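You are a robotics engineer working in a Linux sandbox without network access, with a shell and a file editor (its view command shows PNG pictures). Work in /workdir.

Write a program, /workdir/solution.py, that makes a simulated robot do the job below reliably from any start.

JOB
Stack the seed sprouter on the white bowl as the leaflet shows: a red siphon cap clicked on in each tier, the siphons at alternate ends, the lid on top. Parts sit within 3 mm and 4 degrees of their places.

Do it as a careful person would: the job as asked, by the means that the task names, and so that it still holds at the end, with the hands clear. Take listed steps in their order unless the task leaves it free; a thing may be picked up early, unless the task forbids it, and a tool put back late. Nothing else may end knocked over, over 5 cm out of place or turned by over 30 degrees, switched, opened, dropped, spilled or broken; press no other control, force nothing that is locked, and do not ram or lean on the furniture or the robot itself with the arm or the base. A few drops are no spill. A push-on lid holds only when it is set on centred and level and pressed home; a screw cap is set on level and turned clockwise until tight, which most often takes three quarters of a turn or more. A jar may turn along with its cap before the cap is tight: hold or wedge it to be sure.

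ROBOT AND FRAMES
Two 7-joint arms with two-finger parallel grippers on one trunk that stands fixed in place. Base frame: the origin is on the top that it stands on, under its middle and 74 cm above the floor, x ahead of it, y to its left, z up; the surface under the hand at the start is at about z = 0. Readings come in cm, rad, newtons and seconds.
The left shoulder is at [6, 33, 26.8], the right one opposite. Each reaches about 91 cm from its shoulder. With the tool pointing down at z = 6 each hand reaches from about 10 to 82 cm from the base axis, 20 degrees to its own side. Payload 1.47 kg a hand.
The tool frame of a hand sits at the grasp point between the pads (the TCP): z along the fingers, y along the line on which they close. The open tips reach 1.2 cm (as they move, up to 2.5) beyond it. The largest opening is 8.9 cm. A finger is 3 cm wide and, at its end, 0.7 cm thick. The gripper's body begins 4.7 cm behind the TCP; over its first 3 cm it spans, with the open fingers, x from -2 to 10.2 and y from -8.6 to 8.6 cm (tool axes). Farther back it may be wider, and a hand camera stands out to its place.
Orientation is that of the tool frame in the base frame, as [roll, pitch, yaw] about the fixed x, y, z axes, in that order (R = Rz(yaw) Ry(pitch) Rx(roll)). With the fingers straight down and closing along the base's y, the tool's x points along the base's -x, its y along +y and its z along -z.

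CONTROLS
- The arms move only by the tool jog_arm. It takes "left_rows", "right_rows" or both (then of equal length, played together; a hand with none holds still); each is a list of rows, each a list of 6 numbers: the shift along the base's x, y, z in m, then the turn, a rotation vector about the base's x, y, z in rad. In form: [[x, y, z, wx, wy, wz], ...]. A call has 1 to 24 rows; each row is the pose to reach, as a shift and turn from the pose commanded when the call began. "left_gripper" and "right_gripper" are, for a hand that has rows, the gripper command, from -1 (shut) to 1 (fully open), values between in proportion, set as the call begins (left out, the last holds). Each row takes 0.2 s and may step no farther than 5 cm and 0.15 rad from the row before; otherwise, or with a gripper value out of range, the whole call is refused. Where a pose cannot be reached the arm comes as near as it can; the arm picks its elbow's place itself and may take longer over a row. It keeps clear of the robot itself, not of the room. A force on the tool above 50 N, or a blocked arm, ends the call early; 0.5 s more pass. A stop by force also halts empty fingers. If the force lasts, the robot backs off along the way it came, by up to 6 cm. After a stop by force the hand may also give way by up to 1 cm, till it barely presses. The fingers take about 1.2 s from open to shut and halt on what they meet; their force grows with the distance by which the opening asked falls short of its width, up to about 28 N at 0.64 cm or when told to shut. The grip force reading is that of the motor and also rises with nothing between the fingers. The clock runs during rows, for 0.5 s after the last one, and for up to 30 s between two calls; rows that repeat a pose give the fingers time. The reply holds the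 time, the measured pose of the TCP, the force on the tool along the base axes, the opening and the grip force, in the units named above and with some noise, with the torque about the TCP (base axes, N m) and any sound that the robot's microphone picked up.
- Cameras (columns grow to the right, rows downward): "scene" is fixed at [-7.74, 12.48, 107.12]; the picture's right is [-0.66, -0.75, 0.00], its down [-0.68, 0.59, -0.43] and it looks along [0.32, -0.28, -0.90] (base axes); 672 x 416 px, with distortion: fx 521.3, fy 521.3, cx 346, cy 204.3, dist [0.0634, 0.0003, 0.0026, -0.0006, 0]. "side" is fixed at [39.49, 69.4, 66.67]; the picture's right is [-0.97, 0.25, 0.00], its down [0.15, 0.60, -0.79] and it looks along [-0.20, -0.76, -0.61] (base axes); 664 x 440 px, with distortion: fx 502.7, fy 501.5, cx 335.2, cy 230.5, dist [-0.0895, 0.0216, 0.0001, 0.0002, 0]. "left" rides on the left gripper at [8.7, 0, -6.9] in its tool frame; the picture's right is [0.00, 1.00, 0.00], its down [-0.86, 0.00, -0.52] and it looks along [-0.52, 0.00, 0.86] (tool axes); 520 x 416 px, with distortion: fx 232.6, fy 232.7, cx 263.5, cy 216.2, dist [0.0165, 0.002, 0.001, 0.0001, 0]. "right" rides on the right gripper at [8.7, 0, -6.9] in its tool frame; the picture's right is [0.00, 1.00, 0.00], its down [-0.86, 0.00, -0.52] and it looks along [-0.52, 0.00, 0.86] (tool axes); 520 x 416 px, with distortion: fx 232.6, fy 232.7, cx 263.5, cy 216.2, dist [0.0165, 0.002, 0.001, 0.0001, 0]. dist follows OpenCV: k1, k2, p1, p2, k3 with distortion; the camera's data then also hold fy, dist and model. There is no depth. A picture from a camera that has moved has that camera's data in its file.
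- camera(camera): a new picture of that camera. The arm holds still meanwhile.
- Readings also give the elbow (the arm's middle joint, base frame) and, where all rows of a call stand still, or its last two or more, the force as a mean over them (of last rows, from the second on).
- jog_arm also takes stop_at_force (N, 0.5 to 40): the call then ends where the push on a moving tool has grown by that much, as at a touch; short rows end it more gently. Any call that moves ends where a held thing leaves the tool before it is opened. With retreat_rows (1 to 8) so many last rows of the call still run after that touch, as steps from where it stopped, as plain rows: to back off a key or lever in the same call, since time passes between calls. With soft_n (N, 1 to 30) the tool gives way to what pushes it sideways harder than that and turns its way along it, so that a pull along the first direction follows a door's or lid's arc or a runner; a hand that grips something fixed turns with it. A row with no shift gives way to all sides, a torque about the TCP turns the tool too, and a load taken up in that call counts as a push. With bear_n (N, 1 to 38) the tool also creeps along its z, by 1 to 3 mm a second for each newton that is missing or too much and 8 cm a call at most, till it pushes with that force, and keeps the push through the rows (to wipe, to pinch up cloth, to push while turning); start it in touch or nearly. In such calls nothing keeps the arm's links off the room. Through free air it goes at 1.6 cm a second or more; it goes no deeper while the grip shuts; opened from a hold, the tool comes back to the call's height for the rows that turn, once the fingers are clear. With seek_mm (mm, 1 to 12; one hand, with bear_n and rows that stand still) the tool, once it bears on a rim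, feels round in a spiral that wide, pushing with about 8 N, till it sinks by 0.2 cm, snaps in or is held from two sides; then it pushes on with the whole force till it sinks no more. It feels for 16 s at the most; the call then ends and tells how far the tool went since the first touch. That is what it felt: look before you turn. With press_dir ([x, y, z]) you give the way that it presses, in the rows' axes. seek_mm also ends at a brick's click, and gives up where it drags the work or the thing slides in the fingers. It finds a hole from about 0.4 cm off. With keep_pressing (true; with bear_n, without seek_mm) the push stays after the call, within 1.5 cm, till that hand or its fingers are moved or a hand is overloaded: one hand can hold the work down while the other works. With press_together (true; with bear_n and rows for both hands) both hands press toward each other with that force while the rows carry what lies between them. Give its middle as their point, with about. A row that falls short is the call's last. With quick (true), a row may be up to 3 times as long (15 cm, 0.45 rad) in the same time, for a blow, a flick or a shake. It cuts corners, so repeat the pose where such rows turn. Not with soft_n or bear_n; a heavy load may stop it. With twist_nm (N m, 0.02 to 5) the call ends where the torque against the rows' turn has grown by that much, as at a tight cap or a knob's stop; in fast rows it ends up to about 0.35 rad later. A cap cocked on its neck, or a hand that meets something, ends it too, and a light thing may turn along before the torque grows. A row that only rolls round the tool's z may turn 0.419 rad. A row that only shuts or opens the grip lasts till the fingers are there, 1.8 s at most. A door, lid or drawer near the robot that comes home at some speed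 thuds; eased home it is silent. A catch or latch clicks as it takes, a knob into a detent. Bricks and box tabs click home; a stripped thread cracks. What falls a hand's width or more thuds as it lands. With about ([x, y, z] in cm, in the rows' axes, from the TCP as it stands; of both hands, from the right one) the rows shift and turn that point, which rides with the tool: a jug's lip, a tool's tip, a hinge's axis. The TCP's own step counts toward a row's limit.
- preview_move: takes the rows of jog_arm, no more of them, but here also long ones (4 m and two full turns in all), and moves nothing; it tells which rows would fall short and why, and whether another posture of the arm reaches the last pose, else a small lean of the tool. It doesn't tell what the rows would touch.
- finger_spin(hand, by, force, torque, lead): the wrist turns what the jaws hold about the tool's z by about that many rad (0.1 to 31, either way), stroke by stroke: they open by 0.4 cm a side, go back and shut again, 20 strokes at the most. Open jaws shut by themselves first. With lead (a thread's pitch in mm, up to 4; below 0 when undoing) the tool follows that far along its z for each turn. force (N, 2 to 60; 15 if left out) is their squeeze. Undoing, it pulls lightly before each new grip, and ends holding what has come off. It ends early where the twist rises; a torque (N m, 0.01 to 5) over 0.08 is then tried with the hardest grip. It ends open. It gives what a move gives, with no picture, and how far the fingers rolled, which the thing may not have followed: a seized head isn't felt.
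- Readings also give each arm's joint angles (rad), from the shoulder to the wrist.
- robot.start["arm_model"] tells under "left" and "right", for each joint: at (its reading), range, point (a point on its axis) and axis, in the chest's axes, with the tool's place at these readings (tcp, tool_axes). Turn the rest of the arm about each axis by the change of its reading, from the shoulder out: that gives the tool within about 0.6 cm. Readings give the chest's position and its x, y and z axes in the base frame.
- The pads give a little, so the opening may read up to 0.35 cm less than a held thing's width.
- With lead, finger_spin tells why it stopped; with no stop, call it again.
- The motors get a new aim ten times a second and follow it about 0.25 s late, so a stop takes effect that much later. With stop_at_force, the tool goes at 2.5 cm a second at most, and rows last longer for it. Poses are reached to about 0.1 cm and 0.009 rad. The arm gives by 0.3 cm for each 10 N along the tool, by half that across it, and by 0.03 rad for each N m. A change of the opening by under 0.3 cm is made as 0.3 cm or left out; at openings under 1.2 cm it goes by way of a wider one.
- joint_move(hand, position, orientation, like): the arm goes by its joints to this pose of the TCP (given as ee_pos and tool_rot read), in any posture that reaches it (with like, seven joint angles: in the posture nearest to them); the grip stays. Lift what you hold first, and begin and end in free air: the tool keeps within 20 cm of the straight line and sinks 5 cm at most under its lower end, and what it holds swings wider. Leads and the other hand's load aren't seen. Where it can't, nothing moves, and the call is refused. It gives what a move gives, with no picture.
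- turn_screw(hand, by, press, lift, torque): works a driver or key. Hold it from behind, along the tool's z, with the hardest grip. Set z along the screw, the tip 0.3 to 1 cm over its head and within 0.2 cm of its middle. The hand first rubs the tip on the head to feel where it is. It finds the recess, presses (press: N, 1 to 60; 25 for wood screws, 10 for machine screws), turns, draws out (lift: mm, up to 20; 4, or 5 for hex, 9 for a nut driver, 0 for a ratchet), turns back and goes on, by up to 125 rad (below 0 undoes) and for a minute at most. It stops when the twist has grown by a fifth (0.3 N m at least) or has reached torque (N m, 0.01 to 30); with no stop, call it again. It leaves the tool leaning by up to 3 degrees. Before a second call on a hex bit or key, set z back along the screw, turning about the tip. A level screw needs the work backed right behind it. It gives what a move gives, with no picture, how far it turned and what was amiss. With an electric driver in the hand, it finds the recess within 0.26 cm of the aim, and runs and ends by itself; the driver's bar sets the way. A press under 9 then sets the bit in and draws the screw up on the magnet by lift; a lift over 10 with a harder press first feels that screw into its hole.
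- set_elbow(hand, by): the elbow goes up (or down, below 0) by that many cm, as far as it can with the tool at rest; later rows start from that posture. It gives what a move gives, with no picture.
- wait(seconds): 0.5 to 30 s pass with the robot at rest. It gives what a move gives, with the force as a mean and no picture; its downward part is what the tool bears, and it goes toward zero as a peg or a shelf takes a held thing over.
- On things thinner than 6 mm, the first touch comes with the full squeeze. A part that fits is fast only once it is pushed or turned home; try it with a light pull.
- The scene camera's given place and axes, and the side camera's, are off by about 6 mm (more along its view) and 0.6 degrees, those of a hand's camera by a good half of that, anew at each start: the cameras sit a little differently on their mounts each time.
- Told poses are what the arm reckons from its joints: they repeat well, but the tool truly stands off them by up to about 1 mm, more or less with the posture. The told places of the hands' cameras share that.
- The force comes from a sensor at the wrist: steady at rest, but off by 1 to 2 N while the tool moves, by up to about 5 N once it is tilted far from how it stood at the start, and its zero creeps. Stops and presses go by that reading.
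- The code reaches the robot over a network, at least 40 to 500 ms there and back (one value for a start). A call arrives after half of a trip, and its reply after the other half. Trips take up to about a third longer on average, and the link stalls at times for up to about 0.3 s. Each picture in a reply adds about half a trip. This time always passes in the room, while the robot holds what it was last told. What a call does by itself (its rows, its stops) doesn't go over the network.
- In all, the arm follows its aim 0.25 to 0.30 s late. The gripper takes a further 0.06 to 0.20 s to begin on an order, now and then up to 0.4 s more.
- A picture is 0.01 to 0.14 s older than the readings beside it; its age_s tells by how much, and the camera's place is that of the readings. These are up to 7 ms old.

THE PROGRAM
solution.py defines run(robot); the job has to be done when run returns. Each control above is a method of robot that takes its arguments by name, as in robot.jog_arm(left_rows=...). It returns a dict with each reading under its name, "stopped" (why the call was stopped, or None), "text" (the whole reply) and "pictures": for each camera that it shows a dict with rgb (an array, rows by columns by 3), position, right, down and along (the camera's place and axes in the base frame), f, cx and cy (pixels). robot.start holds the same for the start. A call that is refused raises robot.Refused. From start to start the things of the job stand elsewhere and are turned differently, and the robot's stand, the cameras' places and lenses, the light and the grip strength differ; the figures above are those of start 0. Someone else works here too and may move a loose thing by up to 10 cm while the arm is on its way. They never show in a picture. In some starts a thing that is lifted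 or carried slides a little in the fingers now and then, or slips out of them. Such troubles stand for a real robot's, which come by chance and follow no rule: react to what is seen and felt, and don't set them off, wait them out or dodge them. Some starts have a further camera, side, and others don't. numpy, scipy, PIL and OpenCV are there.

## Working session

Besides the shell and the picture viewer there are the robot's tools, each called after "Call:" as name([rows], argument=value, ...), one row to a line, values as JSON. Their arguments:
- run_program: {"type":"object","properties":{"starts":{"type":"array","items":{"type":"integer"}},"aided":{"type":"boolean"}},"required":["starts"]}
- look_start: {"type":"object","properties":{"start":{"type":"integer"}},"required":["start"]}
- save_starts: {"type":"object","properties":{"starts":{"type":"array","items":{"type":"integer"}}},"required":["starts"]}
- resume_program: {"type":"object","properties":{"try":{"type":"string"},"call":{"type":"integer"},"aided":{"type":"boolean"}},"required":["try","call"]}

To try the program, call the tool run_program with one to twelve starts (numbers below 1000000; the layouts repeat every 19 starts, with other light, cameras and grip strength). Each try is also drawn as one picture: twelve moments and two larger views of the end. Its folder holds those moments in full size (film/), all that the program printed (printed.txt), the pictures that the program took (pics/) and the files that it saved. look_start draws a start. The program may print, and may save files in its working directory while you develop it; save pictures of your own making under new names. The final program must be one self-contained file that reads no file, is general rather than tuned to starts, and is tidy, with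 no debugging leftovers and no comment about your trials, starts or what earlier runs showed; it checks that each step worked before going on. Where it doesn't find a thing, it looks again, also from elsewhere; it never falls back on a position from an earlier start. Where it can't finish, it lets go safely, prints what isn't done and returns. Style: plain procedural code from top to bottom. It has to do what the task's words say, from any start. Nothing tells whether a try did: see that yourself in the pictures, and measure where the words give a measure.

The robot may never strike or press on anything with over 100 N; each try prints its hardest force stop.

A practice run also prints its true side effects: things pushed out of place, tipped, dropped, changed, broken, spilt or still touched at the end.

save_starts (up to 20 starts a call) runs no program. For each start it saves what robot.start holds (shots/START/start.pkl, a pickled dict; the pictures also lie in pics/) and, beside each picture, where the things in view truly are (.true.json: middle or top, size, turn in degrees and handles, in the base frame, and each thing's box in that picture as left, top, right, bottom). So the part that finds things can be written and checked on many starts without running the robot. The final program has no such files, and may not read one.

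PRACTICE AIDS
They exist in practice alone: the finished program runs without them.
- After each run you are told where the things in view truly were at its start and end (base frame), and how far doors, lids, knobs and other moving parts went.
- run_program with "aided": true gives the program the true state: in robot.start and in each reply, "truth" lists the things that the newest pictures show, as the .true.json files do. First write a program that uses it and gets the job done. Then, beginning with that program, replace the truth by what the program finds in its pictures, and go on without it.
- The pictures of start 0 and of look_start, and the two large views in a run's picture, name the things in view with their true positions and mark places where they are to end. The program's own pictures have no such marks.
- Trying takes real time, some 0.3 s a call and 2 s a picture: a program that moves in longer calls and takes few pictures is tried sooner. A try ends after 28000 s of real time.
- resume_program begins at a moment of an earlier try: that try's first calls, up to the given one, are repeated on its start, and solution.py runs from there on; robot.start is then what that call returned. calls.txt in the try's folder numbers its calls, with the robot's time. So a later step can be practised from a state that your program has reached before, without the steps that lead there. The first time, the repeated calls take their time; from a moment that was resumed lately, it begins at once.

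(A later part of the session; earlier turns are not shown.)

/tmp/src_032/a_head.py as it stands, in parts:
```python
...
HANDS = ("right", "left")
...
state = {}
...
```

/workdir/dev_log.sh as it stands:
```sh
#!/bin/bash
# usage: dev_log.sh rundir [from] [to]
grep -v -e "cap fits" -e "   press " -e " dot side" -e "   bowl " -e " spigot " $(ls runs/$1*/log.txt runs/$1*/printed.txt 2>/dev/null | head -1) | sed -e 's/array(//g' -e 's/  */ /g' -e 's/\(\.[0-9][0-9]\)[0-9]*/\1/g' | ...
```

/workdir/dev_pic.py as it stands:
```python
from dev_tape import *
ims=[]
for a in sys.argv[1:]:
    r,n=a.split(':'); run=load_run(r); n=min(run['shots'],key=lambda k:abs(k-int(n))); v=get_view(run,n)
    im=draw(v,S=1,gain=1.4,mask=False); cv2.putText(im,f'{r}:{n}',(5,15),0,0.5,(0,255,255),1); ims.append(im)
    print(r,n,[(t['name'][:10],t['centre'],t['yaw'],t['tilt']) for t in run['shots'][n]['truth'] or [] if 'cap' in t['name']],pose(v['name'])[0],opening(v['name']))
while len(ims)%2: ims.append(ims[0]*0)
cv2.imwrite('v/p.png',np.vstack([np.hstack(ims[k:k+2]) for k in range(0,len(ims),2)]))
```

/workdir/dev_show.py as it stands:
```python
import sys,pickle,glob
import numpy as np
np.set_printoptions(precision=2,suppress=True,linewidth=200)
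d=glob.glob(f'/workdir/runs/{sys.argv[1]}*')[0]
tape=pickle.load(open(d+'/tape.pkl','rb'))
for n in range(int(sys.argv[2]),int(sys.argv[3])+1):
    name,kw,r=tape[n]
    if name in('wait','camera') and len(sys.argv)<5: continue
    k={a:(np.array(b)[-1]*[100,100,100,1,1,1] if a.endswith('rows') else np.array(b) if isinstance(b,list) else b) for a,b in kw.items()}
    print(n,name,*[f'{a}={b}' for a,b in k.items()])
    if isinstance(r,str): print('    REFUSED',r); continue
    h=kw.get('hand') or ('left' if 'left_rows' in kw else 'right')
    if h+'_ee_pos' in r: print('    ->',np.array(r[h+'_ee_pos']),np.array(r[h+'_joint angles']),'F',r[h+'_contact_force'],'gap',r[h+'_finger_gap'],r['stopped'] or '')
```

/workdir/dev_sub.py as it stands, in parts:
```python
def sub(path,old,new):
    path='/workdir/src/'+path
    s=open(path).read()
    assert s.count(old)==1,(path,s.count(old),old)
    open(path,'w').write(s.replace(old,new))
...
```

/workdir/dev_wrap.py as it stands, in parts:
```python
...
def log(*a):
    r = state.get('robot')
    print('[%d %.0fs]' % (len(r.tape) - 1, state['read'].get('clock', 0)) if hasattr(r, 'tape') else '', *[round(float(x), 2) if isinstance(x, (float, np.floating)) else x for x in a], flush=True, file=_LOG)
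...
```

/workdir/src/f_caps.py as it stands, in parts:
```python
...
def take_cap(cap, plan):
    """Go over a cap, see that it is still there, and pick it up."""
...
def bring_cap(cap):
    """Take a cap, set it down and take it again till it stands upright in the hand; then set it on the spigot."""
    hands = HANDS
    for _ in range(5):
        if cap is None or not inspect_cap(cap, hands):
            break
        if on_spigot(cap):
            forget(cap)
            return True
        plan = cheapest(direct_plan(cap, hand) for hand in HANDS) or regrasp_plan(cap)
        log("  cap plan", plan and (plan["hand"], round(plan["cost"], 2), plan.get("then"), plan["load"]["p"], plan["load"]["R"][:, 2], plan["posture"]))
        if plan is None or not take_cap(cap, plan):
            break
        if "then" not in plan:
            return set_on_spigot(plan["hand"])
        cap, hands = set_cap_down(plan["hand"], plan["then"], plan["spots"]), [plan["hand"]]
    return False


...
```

```bash
cd /workdir; W=220 ./dev_log.sh 033_start190 440 780
```

```text
[441 612s] REFUSED right [-0.71 -0.49 0.02 2.65 0.22 1.47 0.2 ] [-0.94 -0.44 0.06 2.92 0.29 1.33 0.23]
[445 617s] cap from hover [ 0.11 -0.11 -0.06] found 0.9 
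[450 626s] lowered [-0. -0. 0.01] [-1.7 0. 0.1] False
[451 628s] shut 1.63 [-1.6 0.3 0.1] [ 0.16 -0. 2.7 ]
[460 642s] lowered [-0.01 0.05 0.75] [-1. -0.6 0.2] True
[460 642s] set down 0.15 1.59
[472 656s] cap [ 29.87 -27.65 2.73] [0. 0. 1.] found 0.61 0.17 
[475 660s] cap [ 29.95 -27.6 2.1 ] [0. 0. 1.] found 0.88 0.04 
[475 660s] end 1.0 facing 0.81 ratio 0.13
[475 660s] end 1.0 facing 0.82 ratio 0.16
[475 660s] cap plan ('right', 10.76, -30, [-0.35, -0. , 2.55]), [-0.87, -0. , 0.5 ]), [ 1.32, 0.45, -0.71, 2.24, -0.17, 1.5 , 2.7 ]))
[480 671s] cap from hover [-0.01 -0.03 -0.01] found 0.9 
[485 680s] lowered [ 0.05 0.01 -0.05] [-0.8 -0.9 -0.2] False
[486 682s] shut 1.59 [-1. -0.9 -0.4] [-0.28 0. 2.56]
[493 694s] lowered [0.06 0.02 0.57] [-0.7 0. 0.3] True
[493 694s] set down -0.03 1.55
[504 706s] cap [25.66 9.52 1.82] [ 1. -0.02 0. ] found 0.84 0.04 
[507 709s] cap [25.69 9.5 1.76] [ 1. -0.02 0. ] found 0.88 0.04 
[507 709s] end 1.0 facing 0.58 ratio 0.22
[507 709s] cap plan ('right', 3.45, -40, [-0.45, 0. , 2.65]), [-0.64, 0. , -0.77]), [ 1.63, 0.25, -0.13, 2.31, -1.15, 0.95, 2.4 ]))
[512 718s] cap from hover [-0.22 -0.15 -0.01] found 0.83 
[517 726s] lowered [0.03 0. 0.01] [-1.6 -0.6 -0.8] False
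[518 728s] shut 1.66 [-1.7 -0.8 -1. ] [-0.47 -0. 2.64]
[524 739s] lowered [-0.01 -0.03 0.61] [-0.7 0.1 0.3] True
[524 739s] set down 0.01 1.66
[535 752s] cap [25.6 9.53 1.94] [0. 0. 1.] found 0.91 0.05 
[535 752s] end 1.0 facing 1.0 ratio 1.2
[535 752s] end 1.0 facing 0.82 ratio 1.07
[535 752s] cap plan ('right', 0.67, None, [0. , 0. , 2.3]), [ 0., 0., -1.]), [ 1.14, 0.18, -0. , 2.22, 0. , 0.73, -0.17]))
[539 756s] cap from hover [-0.01 -0.04 -0.02] found 0.85 
[544 765s] lowered [ 0.01 -0.02 -0.06] [-0.2 -0.3 0.1] False
[545 766s] shut 1.66 [-0.4 -0.4 0.3] [0.03 0. 2.31]
[550 772s] stack [23.46 -9.13 11.61] 8.51 shift [-0.05 0.05 0.03] found 0.96 0.02 tilt 0.05 
[556 778s] cap in hand [-0.12 0. -0.1 ] found 1.0 
[562 787s] lowered [0.01 0.04 0.41] [-0.4 -0.3 0.6] True
[562 787s] cap touch [0.01 0.04 0.01] [-0.4 -0.3 0.6]
[568 794s] stack [23.53 -9.06 11.6 ] 8.5 shift [ 0.07 0.07 -0.01] found 0.93 0.02 tilt 0.08 
[568 794s] cap in tier [ 4.81 -0.04 -1.8 ] 2.83
[574 804s] lowered [0.02 0.02 0.62] [-0.2 -0.2 0.6] True
[578 807s] HEARD ['heard: snap'] snap
[584 817s] stack [23.46 -9.07 11.52] 8.75 shift [-0.07 -0.01 -0.08] found 1.0 0.02 tilt 0.04 
[584 817s] cap in tier [ 4.87 0.02 -1.8 ] 2.58
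[584 817s] STEP stack_tier 0 level 2
[590 828s] tier [34.56 23.99 4.91] 167.36 tilt 0.14 shift [ 0.16 -0.11 0.01] found 0.99 0.03 
[590 828s] grip ('left', 0.90, [ 2. , -4.86, 0.45]), [ 0.48, -0.44, -0. , 2.83, 0. , 0.76, 0.26]))
[594 834s] tier [34.55 24.01 4.91] -12.7 tilt 0.37 shift [-0.01 0.03 0. ] found 1.0 0.03 
[599 843s] lowered [ 0.02 -0. 0.05] [-0.8 0.8 0. ] False
[600 844s] shut 0.3 [-0.9 0.9 0.6] [ 1.98 -4.86 0.49]
[602 846s] STOPPED jog_arm stopped in row 4 (left hand): the held thing left the tool; the commanded pose is now the measured one
[612 860s] on stack tier [ 0.02 -0.03 -3.38] yaw -0.03 tilt 0.3 found 1.0 0.04 
[612 860s] stack [23.45 -9.05 11.49] 8.72 shift [-0.01 0.03 -0.02] found 1.0 0.03 tilt 0.02 
[622 871s] survey ('lid', [ 37.2, -45.1, 1.8]), 0.98) ('tier', [34.4, 23.3, 4.9]), 0.9) ('tier', [ 37.2, -44.7, 4.9]), 0.66) ('tier', [26. , -7.9, 4.9]), 0.46) ('tier', [ 6. , -32.7, 4.9]), 0.44) ('tier', [ 6. , 32.9, 4.
[622 871s] STEP stack_tier 1 level 2
[626 878s] tier [34.34 23.52 4.92] 165.84 tilt 0.13 shift [-0.06 0.22 0.02] found 0.99 0.03 
[626 878s] grip ('left', 0.91, [ 2. , -4.86, 0.45]), [ 0.5 , -0.45, 0. , 2.83, -0. , 0.76, 0.25]))
[630 884s] tier [34.3 23.51 4.9 ] -14.1 tilt 0.34 shift [-0.04 -0.01 -0.03] found 1.0 0.03 
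[635 893s] lowered [ 0. -0. 0.01] [0.2 0.6 0.2] False
[636 895s] shut 0.3 [0.1 0.9 0.2] [ 2.01 -4.86 0.46]
[641 902s] stack [23.63 -9.04 11.56] 8.56 shift [0.18 0. 0.07] found 1.0 0.04 tilt 0.07 
[647 908s] in hand [ 1.99 -4.82 0.47] shift [-0.02 0.04 0.01] turn [-0.03 0.04 -0.07] found 1.0 0.08 
[651 915s] lowered [-0.01 0.02 0.44] [-0.6 0.7 0.8] True
[651 915s] nest 0.04 [-0.06, 0.0, 0.01]
[654 917s] pull [-0.21 -0.07] [-0.13 -0.14 0.04] [-0.5 1.1 -0.2]
[660 924s] on stack tier [0.13 0.12 0.01] yaw 0.18 tilt 0.24 found 1.0 0.03 
[660 924s] STEP fit_siphon 0 level 3
[668 934s] cap [ 13.93 -30.39 1.32] [0. 0. 1.] found 0.65 0.07 
[671 937s] cap [ 13.92 -30.42 1.23] [0. 0. 1.] found 0.64 0.07 
[674 940s] cap [ 13.9 -30.41 1.19] [0. 0. 1.] found 0.6 0.07 
[674 940s] end 1.0 facing 0.94 ratio 0.26
[674 940s] cap plan None
[678 945s] stack [23.57 -9.18 14.96] -171.3 shift [ 0.05 0. -0.01] found 1.0 0.02 tilt 0.04 
[681 948s] stack [23.52 -9.17 14.96] -171.23 shift [-0.05 0.01 -0. ] found 1.0 0.03 tilt 0.05 
[684 951s] stack [23.52 -9.2 15. ] -171.31 shift [ 0. -0.02 0.04] found 0.95 0.03 tilt 0.02 
[687 954s] stack [23.54 -9.21 14.99] -171.35 shift [ 0.02 -0.01 -0.01] found 1.0 0.04 tilt 0.0 
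[693 961s] survey ('lid', [ 37.2, -45.1, 1.8]), 0.97) ('tier', [ 37.2, -44.7, 4.9]), 0.65) ('tier', [26.4, -7.9, 4.9]), 0.47) ('tier', [ 6. , -32.7, 4.9]), 0.44) ('tier', [50. , 9.3, 4.9]), 0.4) ('tier', [ 6. , 32.9, 4.9
[693 961s] STEP fit_siphon 1 level 3
[702 974s] cap [ 13.92 -30.39 1.18] [0. 0. 1.] found 0.7 0.07 
[705 978s] cap [ 13.93 -30.39 1.2 ] [0. 0. 1.] found 0.65 0.07 
[708 980s] cap [ 13.91 -30.4 1.24] [0. 0. 1.] found 0.67 0.07 
[708 980s] end 1.0 facing 0.94 ratio 0.25
[708 980s] cap plan None
[712 986s] stack [23.55 -9.17 14.98] -171.23 shift [ 0.01 0.03 -0.01] found 1.0 0.02 tilt 0.04 
[715 988s] stack [23.54 -9.17 14.98] -171.21 shift [-0.01 0. -0. ] found 1.0 0.03 tilt 0.05 
[718 991s] stack [23.56 -9.18 14.99] -171.42 shift [ 0.02 -0.01 0.01] found 0.96 0.03 tilt 0.05 
[721 994s] stack [23.54 -9.19 14.98] -171.37 shift [-0.02 -0.01 -0.01] found 1.0 0.04 tilt 0.01 
[727 1001s] survey ('lid', [ 37.2, -44.7, 1.8]), 0.98) ('tier', [ 37.2, -44.3, 4.9]), 0.66) ('tier', [26.4, -7.9, 4.9]), 0.46) ('tier', [ 6. , -32.7, 4.9]), 0.44) ('tier', [50. , 9.3, 4.9]), 0.4) ('tier', [ 6. , 32.9, 4.
[727 1001s] STEP fit_siphon 2 level 3
[736 1013s] cap [ 13.91 -30.39 1.28] [0. 0. 1.] found 0.65 0.08 
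[739 1016s] cap [ 13.93 -30.39 1.29] [0. 0. 1.] found 0.71 0.08 
[739 1016s] end 1.0 facing 0.94 ratio 0.24
[739 1016s] cap plan None
[742 1020s] stack [23.55 -9.19 14.98] -171.32 shift [ 0.01 -0. -0. ] found 1.0 0.02 tilt 0.04 
[745 1023s] stack [23.53 -9.16 14.97] -171.22 shift [-0.03 0.04 -0. ] found 1.0 0.03 tilt 0.05 
[748 1026s] stack [23.54 -9.19 15. ] -171.26 shift [ 0.01 -0.04 0.02] found 0.93 0.03 tilt 0.02 
[751 1029s] stack [23.54 -9.2 15. ] -171.26 shift [ 0. -0. 0.] found 1.0 0.04 tilt 0.01 
[757 1036s] survey ('lid', [ 37.2, -45.1, 1.8]), 0.97) ('tier', [ 37.2, -44.3, 4.9]), 0.65) ('tier', [26.4, -7.9, 4.9]), 0.46) ('tier', [ 6. , -32.7, 4.9]), 0.45) ('tier', [50. , 9.3, 4.9]), 0.4) ('tier', [ 6. , 32.9, 4.
[757 1036s] STEP fit_siphon 3 level 3
[766 1048s] cap [ 13.93 -30.42 1.25] [0. 0. 1.] found 0.67 0.08 
[769 1051s] cap [ 13.93 -30.41 1.3 ] [0. 0. 1.] found 0.67 0.07 
[772 1054s] cap [ 13.92 -30.38 1.25] [0. 0. 1.] found 0.69 0.07 
[772 1054s] end 1.0 facing 0.94 ratio 0.27
[772 1054s] cap plan None
[776 1059s] stack [23.53 -9.17 14.98] -171.27 shift [-0.01 0.02 -0.02] found 1.0 0.02 tilt 0.04 
[779 1062s] stack [23.52 -9.18 14.96] -171.21 shift [-0.01 -0.01 -0.02] found 1.0 0.03 tilt 0.05 
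```

```bash
cd /workdir; python dev_pic.py 033_start190:143 033_start190:155 033_start190:192 033_start190:198; python dev_show.py 033_start190 155 166 | cut -c1-250
```

```text
033_start190 143 [] [ 22.92 -28.03  14.75] 8.84
033_start190 155 [] [ 16.97 -28.35   9.5 ] 3.74
033_start190 192 [] [ 20.84 -24.54   8.99] 8.84
033_start190 198 [] [ 20.34 -22.66   8.97] 8.84
156 jog_arm right_rows=[-0.07  0.14  0.   -0.   -0.    0.01]
    -> [ 16.91 -28.2    9.52] [ 0.81 -0.4  -0.02  2.89 -0.2   1.33 -0.18] F [0.2, -0.7, -0.3] gap 3.74 
157 jog_arm right_rows=[-0.01 -0.01 -0.02  0.    0.   -0.01]
    -> [ 16.91 -28.21   9.52] [ 0.8  -0.4  -0.02  2.89 -0.2   1.33 -0.17] F [0.3, -0.6, -0.2] gap 3.74 
158 jog_arm right_rows=[-0.01 -0.   -4.48 -0.   -0.    0.  ] stop_at_force=4.5
    -> [ 16.92 -28.25   5.  ] [ 0.79 -0.21 -0.02  2.92 -0.23  1.12 -0.14] F [0.2, -0.2, -0.1] gap 3.74 
159 jog_arm right_rows=[-0.02  0.04 -1.16  0.    0.    0.  ] stop_at_force=3.5
    -> [ 16.91 -28.18   3.83] [ 0.78 -0.15 -0.02  2.92 -0.23  1.06 -0.13] F [0.5, -0.4, 0.0] gap 3.74 
160 jog_arm right_rows=[0. 0. 0. 0. 0. 0.] right_gripper=-1.0
    -> [ 16.9  -28.19   3.83] [ 0.78 -0.15 -0.02  2.92 -0.23  1.06 -0.13] F [0.3, -0.5, -0.2] gap 0.0 
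161 jog_arm right_rows=[0. 0. 0. 0. 0. 0.] right_gripper=-0.4382022471910113
    -> [ 16.9  -28.21   3.92] [ 0.78 -0.16 -0.02  2.92 -0.23  1.07 -0.13] F [0.2, -0.4, -0.1] gap 2.48 
162 jog_arm right_rows=[0.  0.  3.5 0.  0.  0. ]
    -> [ 16.93 -28.11   7.41] [ 0.79 -0.31 -0.01  2.91 -0.21  1.23 -0.16] F [0.1, -0.4, -0.4] gap 2.48 
163 jog_arm right_rows=[0. 0. 2. 0. 0. 0.]
    -> [ 16.88 -28.18   9.37] [ 0.79 -0.39 -0.01  2.89 -0.2   1.32 -0.18] F [-0.1, -0.5, -0.5] gap 2.48 
164 joint_move hand=right position=[ 18.94 -26.04  11.66] like=[ 0.79 -0.57 -0.01  2.89 -0.2   1.32 -0.18] orientation=[3.08 0.52 1.04]
    -> [ 18.9  -26.05  11.68] [ 0.79 -0.57 -0.01  2.89 -0.19  1.32 -0.18] F [0.3, -0.4, -0.2] gap 2.48 
165 joint_move hand=right position=[ 25.35 -12.45  15.89] like=[ 0.61 -0.57 -0.17  2.83  0.55  0.99 -1.96] orientation=[ 3.14 -0.54  2.09]
    -> [ 25.39 -12.45  15.9 ] [ 0.61 -0.56 -0.17  2.82  0.55  0.99 -1.96] F [-0.7, 0.0, -0.4] gap 2.48 
166 jog_arm right_rows=[0. 0. 0. 0. 0. 0.] right_gripper=1.0
    -> [ 25.37 -12.46  15.89] [ 0.61 -0.57 -0.17  2.82  0.55  0.99 -1.96] F [-0.9, -0.1, -0.2] gap 8.88 
```

View /workdir/v/p.png

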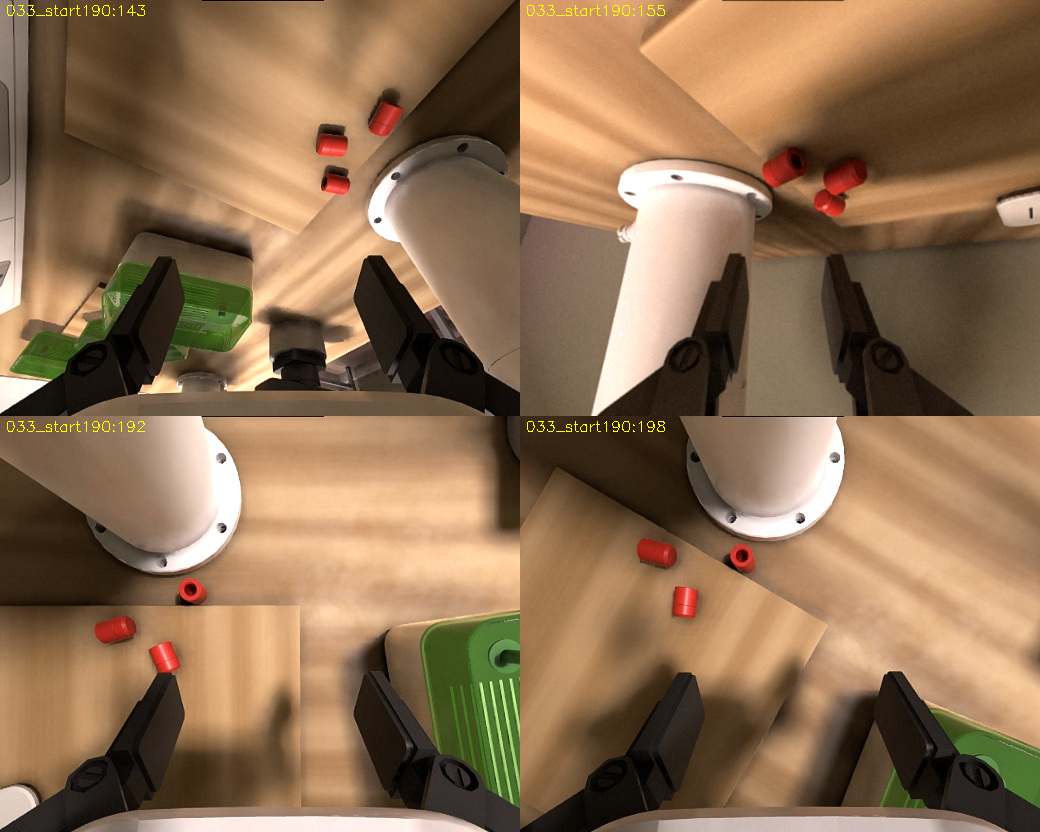

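```bash
cd /workdir; cat > /tmp/t.py <<'E'
import re,glob,os
import numpy as np
rows=[]
for d in sorted(glob.glob('runs/0[23]*')):
    f=d+'/log.txt' if os.path.exists(d+'/log.txt') else d+'/printed.txt'
    if not os.path.exists(f): continue
    L=open(f).read().split('\n')
    for i,l in enumerate(L):
        if 'cap plan' in l and 'None' not in l.split('cap plan')[1][:6]:
            l2=l.replace('np.float64(','').replace('array(','').replace('np.int64(','')
            m=re.search(r"cap plan \('(\w+)', ([\d.]+)\)?, (\S+?)\)?, \[(.*?)\]\), \[(.*?)\]",l2)
            if not m: print('?',l[:150]); continue
            p=np.array([float(x) for x in m[4].split(',')]); a=np.array([float(x) for x in m[5].split(',')])
            res='?'
            for k in L[i+1:i+8]:
                if 'STEP' in k or 'cap plan' in k: break
                s=re.search(r'shut ([\d.]+)',k)
                if s: res=s[1]; break
            rows.append((d,l.split(']')[0],m[1],float(m[2]),m[3],p,a,res))
print(len(rows))
for r in rows:
    if abs(r[6][1])>0.15 or r[7]=='?' or float(r[7])<1.3: print(r[0][5:],r[1],r[2],r[3],r[4],r[5],r[6],r[7])
E
python /tmp/t.py
```

```text
863
022_start34 [409 657s left 5.31 15 [-0.2  0.   2.1] [ 0.97 -0.    0.26] ?
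022_start34 [443 710s left 8.51 -15 [ 1.25 -0.    2.75] [ 0.  1. -0.] 2.2
022_start34 [529 863s left 0.53 -15 [0.9  0.   1.65] [-0.26  0.   -0.97] ?
023_start57 [162 265s left 1.52 None [0.  0.  2.3] [ 0.  0. -1.] ?
023_start57 [413 658s right 8.11 -30 [ 0.   -0.    2.55] [ 0. -1.  0.] 2.2
023_start60 [190 312s left 5.49 -15 [0.2 0.  2.1] [-0.97  0.    0.26] ?
023_start60 [445 704s left 11.71 -30 [0.   0.   2.55] [-0.43  0.87  0.25] 2.35
023_start60 [488 769s left 12.54 -30 [0.   0.   2.55] [-0.61  0.71  0.35] ?
023_start60 [532 835s left 16.51 -30 [0.   0.   2.55] [-0.61  0.71  0.35] 2.52
024_start67 [436 578s left 9.64 -40 [ 0.25 -0.    2.6 ] [-0.  1. -0.] 2.18
024_start67 [553 755s left 7.92 -15 [0.   0.   2.15] [-0.97  0.    0.26] ?
025_start105 [464 751s left 9.7 -40 [ 0.25 -0.    2.6 ] [ 0.  1. -0.] 2.2
025_start110 [446 636s left 5.85 15 [-0.2 -0.   2.1] [ 0.97 -0.    0.26] ?
025_start110 [484 697s right 7.53 60 [-0.1  -0.    2.65] [ 0.87 -0.   -0.5 ] ?
025_start110 [531 761s left 8.81 -15 [1.25 0.   2.75] [ 0. -1.  0.] 2.21
025_start111 [105 144s right 5.06 60 [-0.1   0.    2.65] [ 0.87 -0.   -0.5 ] ?
025_start111 [149 201s left 9.01 -15 [ 0.   -0.    2.15] [-0.  1. -0.] 2.21
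026_start114 [93 162s left 1.41 -30 [ 0.95 -0.    1.7 ] [-0.5   0.   -0.87] ?
026_start114 [119 203s left 1.43 -30 [ 0.95 -0.    1.7 ] [-0.5   0.   -0.87] ?
026_start114 [384 633s right 8.11 -30 [ 0.   -0.    2.55] [ 0. -1. -0.] 2.21
026_start116 [379 622s left 7.38 60 [-0.45 -0.    2.55] [0.5  0.   0.87] ?
026_start117 [308 450s left 0.79 None [0.  0.  2.3] [ 0.  0. -1.] 0.0
027_start124 [423 600s right 14.06 -40 [ 0.25 -0.    2.6 ] [-0.  1. -0.] 2.2
027_start126 [323 426s left 3.44 50 [ 0.15 -0.    2.7 ] [ 0.77  0.   -0.64] ?
027_start129 [421 630s left 9.43 15 [-0.2  0.   2.1] [0.97 0.   0.26] ?
027_start129 [451 674s left 12.71 -15 [ 1.25 -0.    2.75] [-0.  1. -0.] 2.21
027_start130 [106 152s left 14.3 -15 [-1.16 -0.    2.46] [ 0.  1. -0.] 2.2
027_start133 [99 153s left 1.87 -30 [ 0.95 -0.    1.7 ] [-0.5   0.   -0.87] ?
027_start133 [123 188s left 2.04 -30 [ 0.95 -0.    1.7 ] [-0.5   0.   -0.87] ?
027_start133 [386 572s right 12.0 -30 [0.   0.   2.55] [-0. -1.  0.] 2.19
027_start135 [378 569s right 13.21 50 [-0.2  -0.    2.65] [ 0.64 -0.    0.77] ?
027_start135 [407 618s left 14.7 50 [-0.2   0.    2.65] [0.64 0.   0.77] ?
027_start135 [436 662s right 17.25 50 [-0.2  -0.    2.65] [0.64 0.   0.77] ?
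028_start138 [354 573s right 5.04 60 [-0.1   0.    2.65] [ 0.87  0.   -0.5 ] 0.0
028_start140 [153 236s left 9.32 0 [0.  0.  1.8] [-0.  1. -0.] 2.16
028_start143 [416 537s left 18.47 60 [-0.6  0.   2.6] [ 0. -1. -0.] 2.2
028_start144 [497 648s left 13.45 -15 [ 0.   -0.    2.15] [ 0.25 -0.97 -0.07] 2.48
028_start145 [274 386s left 12.31 -15 [ 0.   -0.    2.15] [-0.69  0.    0.73] 0.0
030_start148 [419 614s right 4.73 60 [-0.1   0.    2.65] [ 0.87 -0.   -0.5 ] ?
030_start148 [482 707s left 12.47 -15 [1.25 0.   2.75] [ 0.  1. -0.] 2.19
030_start150 [355 467s left 10.96 -30 [ 0.65 -0.    2.15] [-0.87 -0.    0.5 ] ?
030_start152 [482 691s right 11.96 -30 [0.   0.   2.55] [ 0. -1.  0.] 2.2
030_start154 [437 611s left 12.41 60 [-0.45 -0.    2.55] [0.5  0.   0.87] ?
030_start154 [475 662s left 15.53 60 [-0.45  0.    2.55] [0.5  0.   0.87] ?
030_start155 [472 795s left 0.68 None [0.  0.  2.3] [ 0.  0. -1.] 0.0
031_start162 [403 700s right 16.17 -40 [ 0.25 -0.    2.6 ] [-0.2   0.97  0.17] 2.36
031_start167 [303 502s left 4.24 50 [0.15 0.   2.7 ] [ 0.77  0.   -0.64] 0.0
031_start167 [505 848s left 10.05 15 [-0.2  0.   2.1] [ 0.97 -0.    0.26] ?
031_start167 [551 928s left 12.68 -15 [1.25 0.   2.75] [-0.  1. -0.] 2.2
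032_start169 [340 595s left 12.16 45 [-0.75  0.    2.25] [ 0.71 -0.    0.71] ?
032_start169 [372 651s right 20.55 -40 [ 0.02 -0.    2.79] [-0.38 -0.87  0.32] ?
032_start169 [415 717s right 23.76 -40 [-0.21  0.    2.99] [-0.38 -0.87  0.32] ?
032_start169 [458 782s right 26.27 -40 [-0.21 -0.    2.99] [ 0.38  0.87 -0.32] ?
032_start169 [526 894s right 27.97 -40 [0.02 0.   2.79] [-0.38 -0.87  0.32] ?
032_start169 [569 960s right 30.53 -40 [0.02 0.   2.79] [-0.38 -0.87  0.32] ?
032_start169 [612 1025s right 32.95 -40 [ 0.02 -0.    2.79] [ 0.38  0.87 -0.32] ?
032_start169 [655 1094s right 35.51 -40 [ 0.02 -0.    2.79] [-0.38 -0.87  0.32] ?
032_start169 [723 1205s right 35.01 -40 [0.02 0.   2.79] [-0.2  -0.97  0.17] ?
032_start169 [766 1272s right 41.32 -40 [-0.21  0.    2.99] [-0.38 -0.87  0.32] ?
032_start169 [809 1340s right 42.94 -40 [ 0.02 -0.    2.79] [-0.38 -0.87  0.32] ?
032_start170 [396 654s right 10.94 -30 [0.   0.   2.55] [ 0.  1. -0.] 2.2
032_start173 [434 674s left 12.21 50 [-0.2   0.    2.65] [0.64 0.   0.77] ?
032_start173 [472 731s left 15.38 50 [-0.2   0.    2.65] [0.64 0.   0.77] ?
033_start181 [134 194s left 1.48 None [0.  0.  2.3] [ 0.  0. -1.] 0.0
033_start181 [477 713s right 16.22 -40 [ 0.25 -0.    2.6 ] [-0.2   0.97  0.17] 2.38
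033_start182 [153 212s left 7.19 0 [ 0.  -0.   1.8] [1. 0. 0.] 0.0
033_start184 [360 552s left 3.59 60 [-0.1  -0.    2.65] [ 0.87  0.   -0.5 ] ?
033_start186 [420 626s left 9.25 15 [-0.2  0.   2.1] [ 0.97 -0.    0.26] ?
033_start186 [462 683s right 10.62 60 [-0.1  -0.    2.65] [ 0.87 -0.   -0.5 ] ?
033_start186 [522 767s left 12.44 -15 [ 1.25 -0.    2.75] [-0.  1. -0.] 2.18
033_start187 [100 133s left 14.99 -30 [0.   0.   2.55] [ 0.84  0.26 -0.48] ?
033_start187 [144 189s left 19.5 -30 [ 0.   -0.    2.55] [ 0.61  0.71 -0.35] 1.52
033_start187 [190 249s left 18.12 -30 [0.   0.   2.55] [ 0.75  0.5  -0.43] 1.75
033_start190 [146 212s right 16.79 -40 [ 0.25 -0.    2.6 ] [-0.54 -0.71  0.45] 0.0
```

```bash
cd /workdir; cp -r src /tmp/src_033; cat > /tmp/t.py <<'E'
from dev_sub import *
sub('f_caps.py','''    """Take a cap, set it down and take it again till it stands upright in the hand; then set it on the spigot."""
    hands = HANDS
    for _ in range(5):
''','''    """Take a cap, set it down and take it again till it stands upright in the hand; then set it on the spigot.

    Where a cap on the table offers no square grip, the one next to it goes first and makes room.
    """
    hands, passed = HANDS, []
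    for _ in range(7):
''')
sub('f_caps.py','''        if plan is None or not take_cap(cap, plan):
            break
''','''        passed.append(cap)
        beside = [c for c in state["caps"] if np.linalg.norm(c["p"] - cap["p"]) < 8 and not any(c is p for p in passed)]
        if beside and state["astray"] is None and (plan is None or 0.15 < abs(plan["load"]["R"][1, 2]) < 0.98):
            cap, hands = beside[0], HANDS
            continue
        if plan is None or not take_cap(cap, plan):
            break
''')
E
PYTHONPATH=.:$PYTHONPATH python /tmp/t.py; python build.py dev; W=200 ./dev_log.sh 033_start187 90 260; W=200 ./dev_log.sh 033_start186 410 540
```

```text
dev 2051 lines
[91 121s] on stack tier [-0.08 0.05 -0.03] yaw 0.21 tilt 0.03 found 1.0 0.03 
[91 121s] STEP fit_siphon 0 level 1
[100 133s] cap [28.99 -9.11 0.81] [-0.96 -0.27 0. ] found 0.73 0.05 
[100 133s] end 1.0 facing 0.5 ratio 1.05
[100 133s] cap plan ('left', 14.99, -30, [0. , 0. , 2.55]), [ 0.84, 0.26, -0.48]), [ 1.21, 0.32, 0.09, 2.06, -0.64, 1.01, -0.89]))
[107 145s] cap from hover [0.06 0.03 0.01] found 0.58 
[111 152s] lowered [0.01 0.01 3.18] [ 0.5 0.3 -0.3] True
[119 160s] stack [35.79 -2.17 8.18] -108.52 shift [-0. 0.02 -0.05] found 1.0 0.02 tilt 0.03 
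[122 163s] stack [35.79 -2.2 8.21] -108.57 shift [ 0. -0.03 0.04] found 1.0 0.03 tilt 0.05 
[125 166s] stack [35.8 -2.14 8.16] -108.56 shift [ 0.01 0.06 -0.06] found 1.0 0.03 tilt 0.04 
[128 170s] stack [35.79 -2.21 8.19] -108.51 shift [-0.01 -0.07 0.03] found 1.0 0.04 tilt 0.01 
[134 177s] survey ('lid', [ 42.8, -37.3, 1.8]), 0.99) ('tier', [39.6, 15.9, 4.9]), 0.89) ('tier', [42. , 34.3, 4.9]), 0.89) ('tier', [ 42.8, -36.9, 4.9]), 0.65) ('tier', [36.4, -0.1, 4.9]), 0.48) ('ti
[134 177s] STEP fit_siphon 1 level 1
[141 185s] cap [28.98 -9.19 1.07] [0.93 0.36 0. ] found 0.51 0.08 
[144 189s] cap [28.96 -9.1 0.88] [-0.95 -0.32 0. ] found 0.76 0.04 
[144 189s] end 1.0 facing 0.42 ratio 1.24
[144 189s] end 1.0 facing 0.39 ratio 0.93
[144 189s] cap plan ('left', 19.5, -30, [ 0. , -0. , 2.55]), [ 0.61, 0.71, -0.35]), [ 1.39, 0.5 , -0.16, 1.77, -0.3 , 1.27, -0.65]))
[148 196s] cap from hover [-0.01 -0.01 -0.02] found 0.73 
[153 205s] lowered [ 0.01 -0.04 0.05] [ 0.8 0. -0.3] False
[154 206s] shut 1.52 [-0.7 -1.8 2.4] [-0.08 0. 2.79]
[155 206s] STOPPED jog_arm stopped in row 3 (left hand): the held thing left the tool; the commanded pose is now the measured one
[165 220s] stack [36.28 -1.75 8.16] -108.79 shift [ 0.49 0.46 -0.02] found 1.0 0.02 tilt 0.03 
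[168 222s] stack [36.26 -1.78 8.2 ] -108.86 shift [-0.02 -0.03 0.04] found 1.0 0.03 tilt 0.04 
[171 225s] stack [36.28 -1.74 8.17] -108.84 shift [ 0.02 0.04 -0.03] found 1.0 0.02 tilt 0.01 
[174 229s] stack [36.27 -1.78 8.19] -108.88 shift [-0.01 -0.04 0.02] found 1.0 0.04 tilt 0.01 
[180 236s] survey ('lid', [ 42.8, -37.3, 1.8]), 0.99) ('tier', [39.6, 15.9, 4.9]), 0.89) ('tier', [42. , 34.3, 4.9]), 0.88) ('tier', [ 42.8, -36.9, 4.9]), 0.65) ('tier', [36.8, 0.3, 4.9]), 0.48) ('tie
[180 236s] STEP fit_siphon 2 level 1
[187 245s] cap [29.57 -8.77 1.03] [-0.84 -0.55 0. ] found 0.57 0.06 
[190 249s] cap [29.69 -8.73 0.84] [-0.87 -0.49 0. ] found 0.75 0.06 
[190 249s] end 1.0 facing 0.57 ratio 1.19
[190 249s] cap plan ('left', 18.12, -30, [0. , 0. , 2.55]), [ 0.75, 0.5 , -0.43]), [ 1.4 , 0.48, -0.18, 1.81, -0.33, 1.23, -0.7 ]))
[195 257s] cap from hover [0.02 0.09 0.01] found 0.71 
[200 266s] lowered [-0.03 0.02 -0.02] [ 0.4 0. -0.5] False
[201 267s] shut 1.75 [ 0.5 -0.9 1.7] [-0.01 0. 2.67]
[209 278s] lowered [-0.03 0.02 0.66] [ 0.5 -0.2 -0.1] True
[209 278s] set down 0.06 1.72
[221 292s] cap [ 41.02 -19.61 1.72] [-0.94 -0.35 0. ] found 0.95 0.05 
[221 292s] end 1.0 facing 0.55 ratio 1.07
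[221 292s] cap plan ('left', 3.55, -40, [-0.45, 0. , 2.65]), [-0.64, -0. , -0.77]), [ 1.36, 0.77, -0.12, 1.5 , -0.89, 1.15, 2.14]))
[226 303s] cap from hover [-0.02 -0.02 -0.01] found 0.94 
[229 310s] lowered [-0. -0.03 0.03] [ 0.3 0.4 -0.1] False
[230 312s] shut 1.68 [ 0.2 0.4 -0.1] [-0.47 -0. 2.66]
[236 322s] lowered [0.02 0.01 0.72] [0.1 0.5 0.8] True
[236 322s] set down 0.12 1.68
[250 339s] cap [ 41.09 -19.95 2.03] [0. 0. 1.] found 1.0 0.05 
[250 339s] end 1.0 facing 1.0 ratio 1.15
[250 339s] end 1.0 facing 0.81 ratio 1.09
[250 339s] cap plan ('left', 0.63, None, [0. , 0. , 2.3]), [ 0., 0., -1.]), [ 0.99, 0.69, -0. , 1.44, 0. , 1.01, 0.2 ]))
[254 344s] cap from hover [-0. -0. -0.01] found 1.0 
[259 352s] lowered [-0.02 -0.01 0.02] [ 0.6 0.2 -0.4] False
[260 353s] shut 1.68 [ 0.6 0.3 -0.1] [-0. -0. 2.34]
[416 620s] cap [ 17.09 -21.2 0.91] [ 0.14 -0.99 0. ] found 0.91 0.05 
[416 620s] end -1.0 facing 0.51 ratio 0.81
[420 626s] cap [ 17.06 -21.2 0.93] [ 0.14 -0.99 0. ] found 0.87 0.03 
[420 626s] end -1.0 facing 0.51 ratio 0.82
[420 626s] end 1.0 facing 0.53 ratio 0.93
[420 626s] cap plan ('left', 9.25, 15, [-0.2, 0. , 2.1]), [ 0.97, -0. , 0.26]), [ 1.34, 0.3 , 0.02, 2.16, 0.02, 0.42, -0.08]))
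[424 632s] cap from hover [ 0.03 0.03 -0.01] found 0.88 
[429 642s] lowered [-0.01 0.03 0.69] [ 0.2 -0.1 0.2] True
[435 650s] stack [29.31 4.66 14.94] -92.59 shift [-0.06 0.01 0.01] found 0.99 0.02 tilt 0.0 
[438 652s] stack [29.34 4.65 14.94] -92.52 shift [ 0.03 -0.01 0. ] found 1.0 0.03 tilt 0.08 
[441 655s] stack [29.33 4.67 14.94] -92.7 shift [-0.01 0.02 -0. ] found 0.98 0.02 tilt 0.0 
[444 658s] stack [29.38 4.64 14.95] -92.6 shift [ 0.05 -0.03 0.01] found 1.0 0.04 tilt 0.02 
[450 665s] survey ('lid', [ 34.4, -29.3, 1.8]), 0.99) ('tier', [ 34.4, -28.5, 4.9]), 0.52) ('tier', [30. , 6.3, 4.9]), 0.47) ('tier', [ 6. , -32.9, 4.9]), 0.46) ('tier', [ 52.4, -12.1, 4.9]), 0.39) ('
[450 665s] STEP fit_siphon 1 level 3
[458 677s] cap [ 17.11 -21.15 0.8 ] [-0.14 0.99 0. ] found 0.91 0.05 
[458 677s] end 1.0 facing 0.51 ratio 0.86
[462 683s] cap [ 17.09 -21.19 0.88] [ 0.15 -0.99 0. ] found 0.89 0.03 
[462 683s] end -1.0 facing 0.51 ratio 0.83
[462 683s] end 1.0 facing 0.53 ratio 0.81
[462 683s] cap plan ('right', 10.62, 60, [-0.1 , -0. , 2.65]), [ 0.87, -0. , -0.5 ]), [ 1.23, -0.45, -0.03, 2.88, -0.28, 1.19, -0.35]))
[472 699s] cap from hover [-0.02 0.04 -0.02] found 0.92 
[477 708s] lowered [-0.01 0.08 0.71] [0.2 0.5 0.7] True
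[485 718s] stack [29.34 4.64 14.98] -92.71 shift [-0.04 -0. 0.03] found 0.94 0.02 tilt 0.02 
[488 720s] stack [29.32 4.62 14.97] -92.48 shift [-0.02 -0.02 -0. ] found 0.97 0.02 tilt 0.04 
[493 727s] stack [29.34 4.64 15. ] -92.78 shift [0.02 0.02 0.03] found 0.97 0.03 tilt 0.05 
[496 730s] stack [29.3 4.6 14.99] -92.58 shift [-0.04 -0.04 -0.02] found 1.0 0.04 tilt 0.02 
[507 742s] survey ('lid', [ 34.4, -29.3, 1.8]), 0.99) ('tier', [ 34.4, -28.5, 4.9]), 0.53) ('tier', [30. , 6.3, 4.9]), 0.46) ('tier', [ 6. , -32.9, 4.9]), 0.46) ('tier', [51.6, 19.9, 4.9]), 0.39) ('ti
[507 742s] STEP fit_siphon 2 level 3
[515 756s] cap [ 17.11 -21.14 0.81] [-0.13 0.99 0. ] found 0.9 0.06 
[515 756s] end 1.0 facing 0.51 ratio 0.91
[519 762s] cap [ 17.09 -21.18 0.9 ] [ 0.14 -0.99 0. ] found 0.9 0.03 
[519 762s] end -1.0 facing 0.51 ratio 0.87
[519 762s] end 1.0 facing 0.53 ratio 0.9
[522 767s] cap [ 17.09 -21.19 0.91] [ 0.14 -0.99 0. ] found 0.9 0.03 
[522 767s] end -1.0 facing 0.51 ratio 0.87
[522 767s] end 1.0 facing 0.53 ratio 0.94
[522 767s] end -1.0 facing 0.44 ratio 0.88
[522 767s] cap plan ('left', 12.44, -15, [ 1.25, -0. , 2.75]), [-0., 1., -0.]), [ 1.32, 0.44, -0.04, 1.82, 0.34, 0.94, 1.21]))
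[526 775s] cap from hover [-0.03 -0.07 -0. ] found 0.85 
[531 785s] lowered [-0.05 -0.02 -0.06] [-0.1 -0.1 0.7] False
[532 786s] shut 2.18 [-0.1 0. 0.9] [ 1.16 -0. 2.76]
[537 797s] lowered [0.02 0.09 0.69] [-0.5 -0.1 1.2] True
[537 797s] set down 0.09 2.18
```

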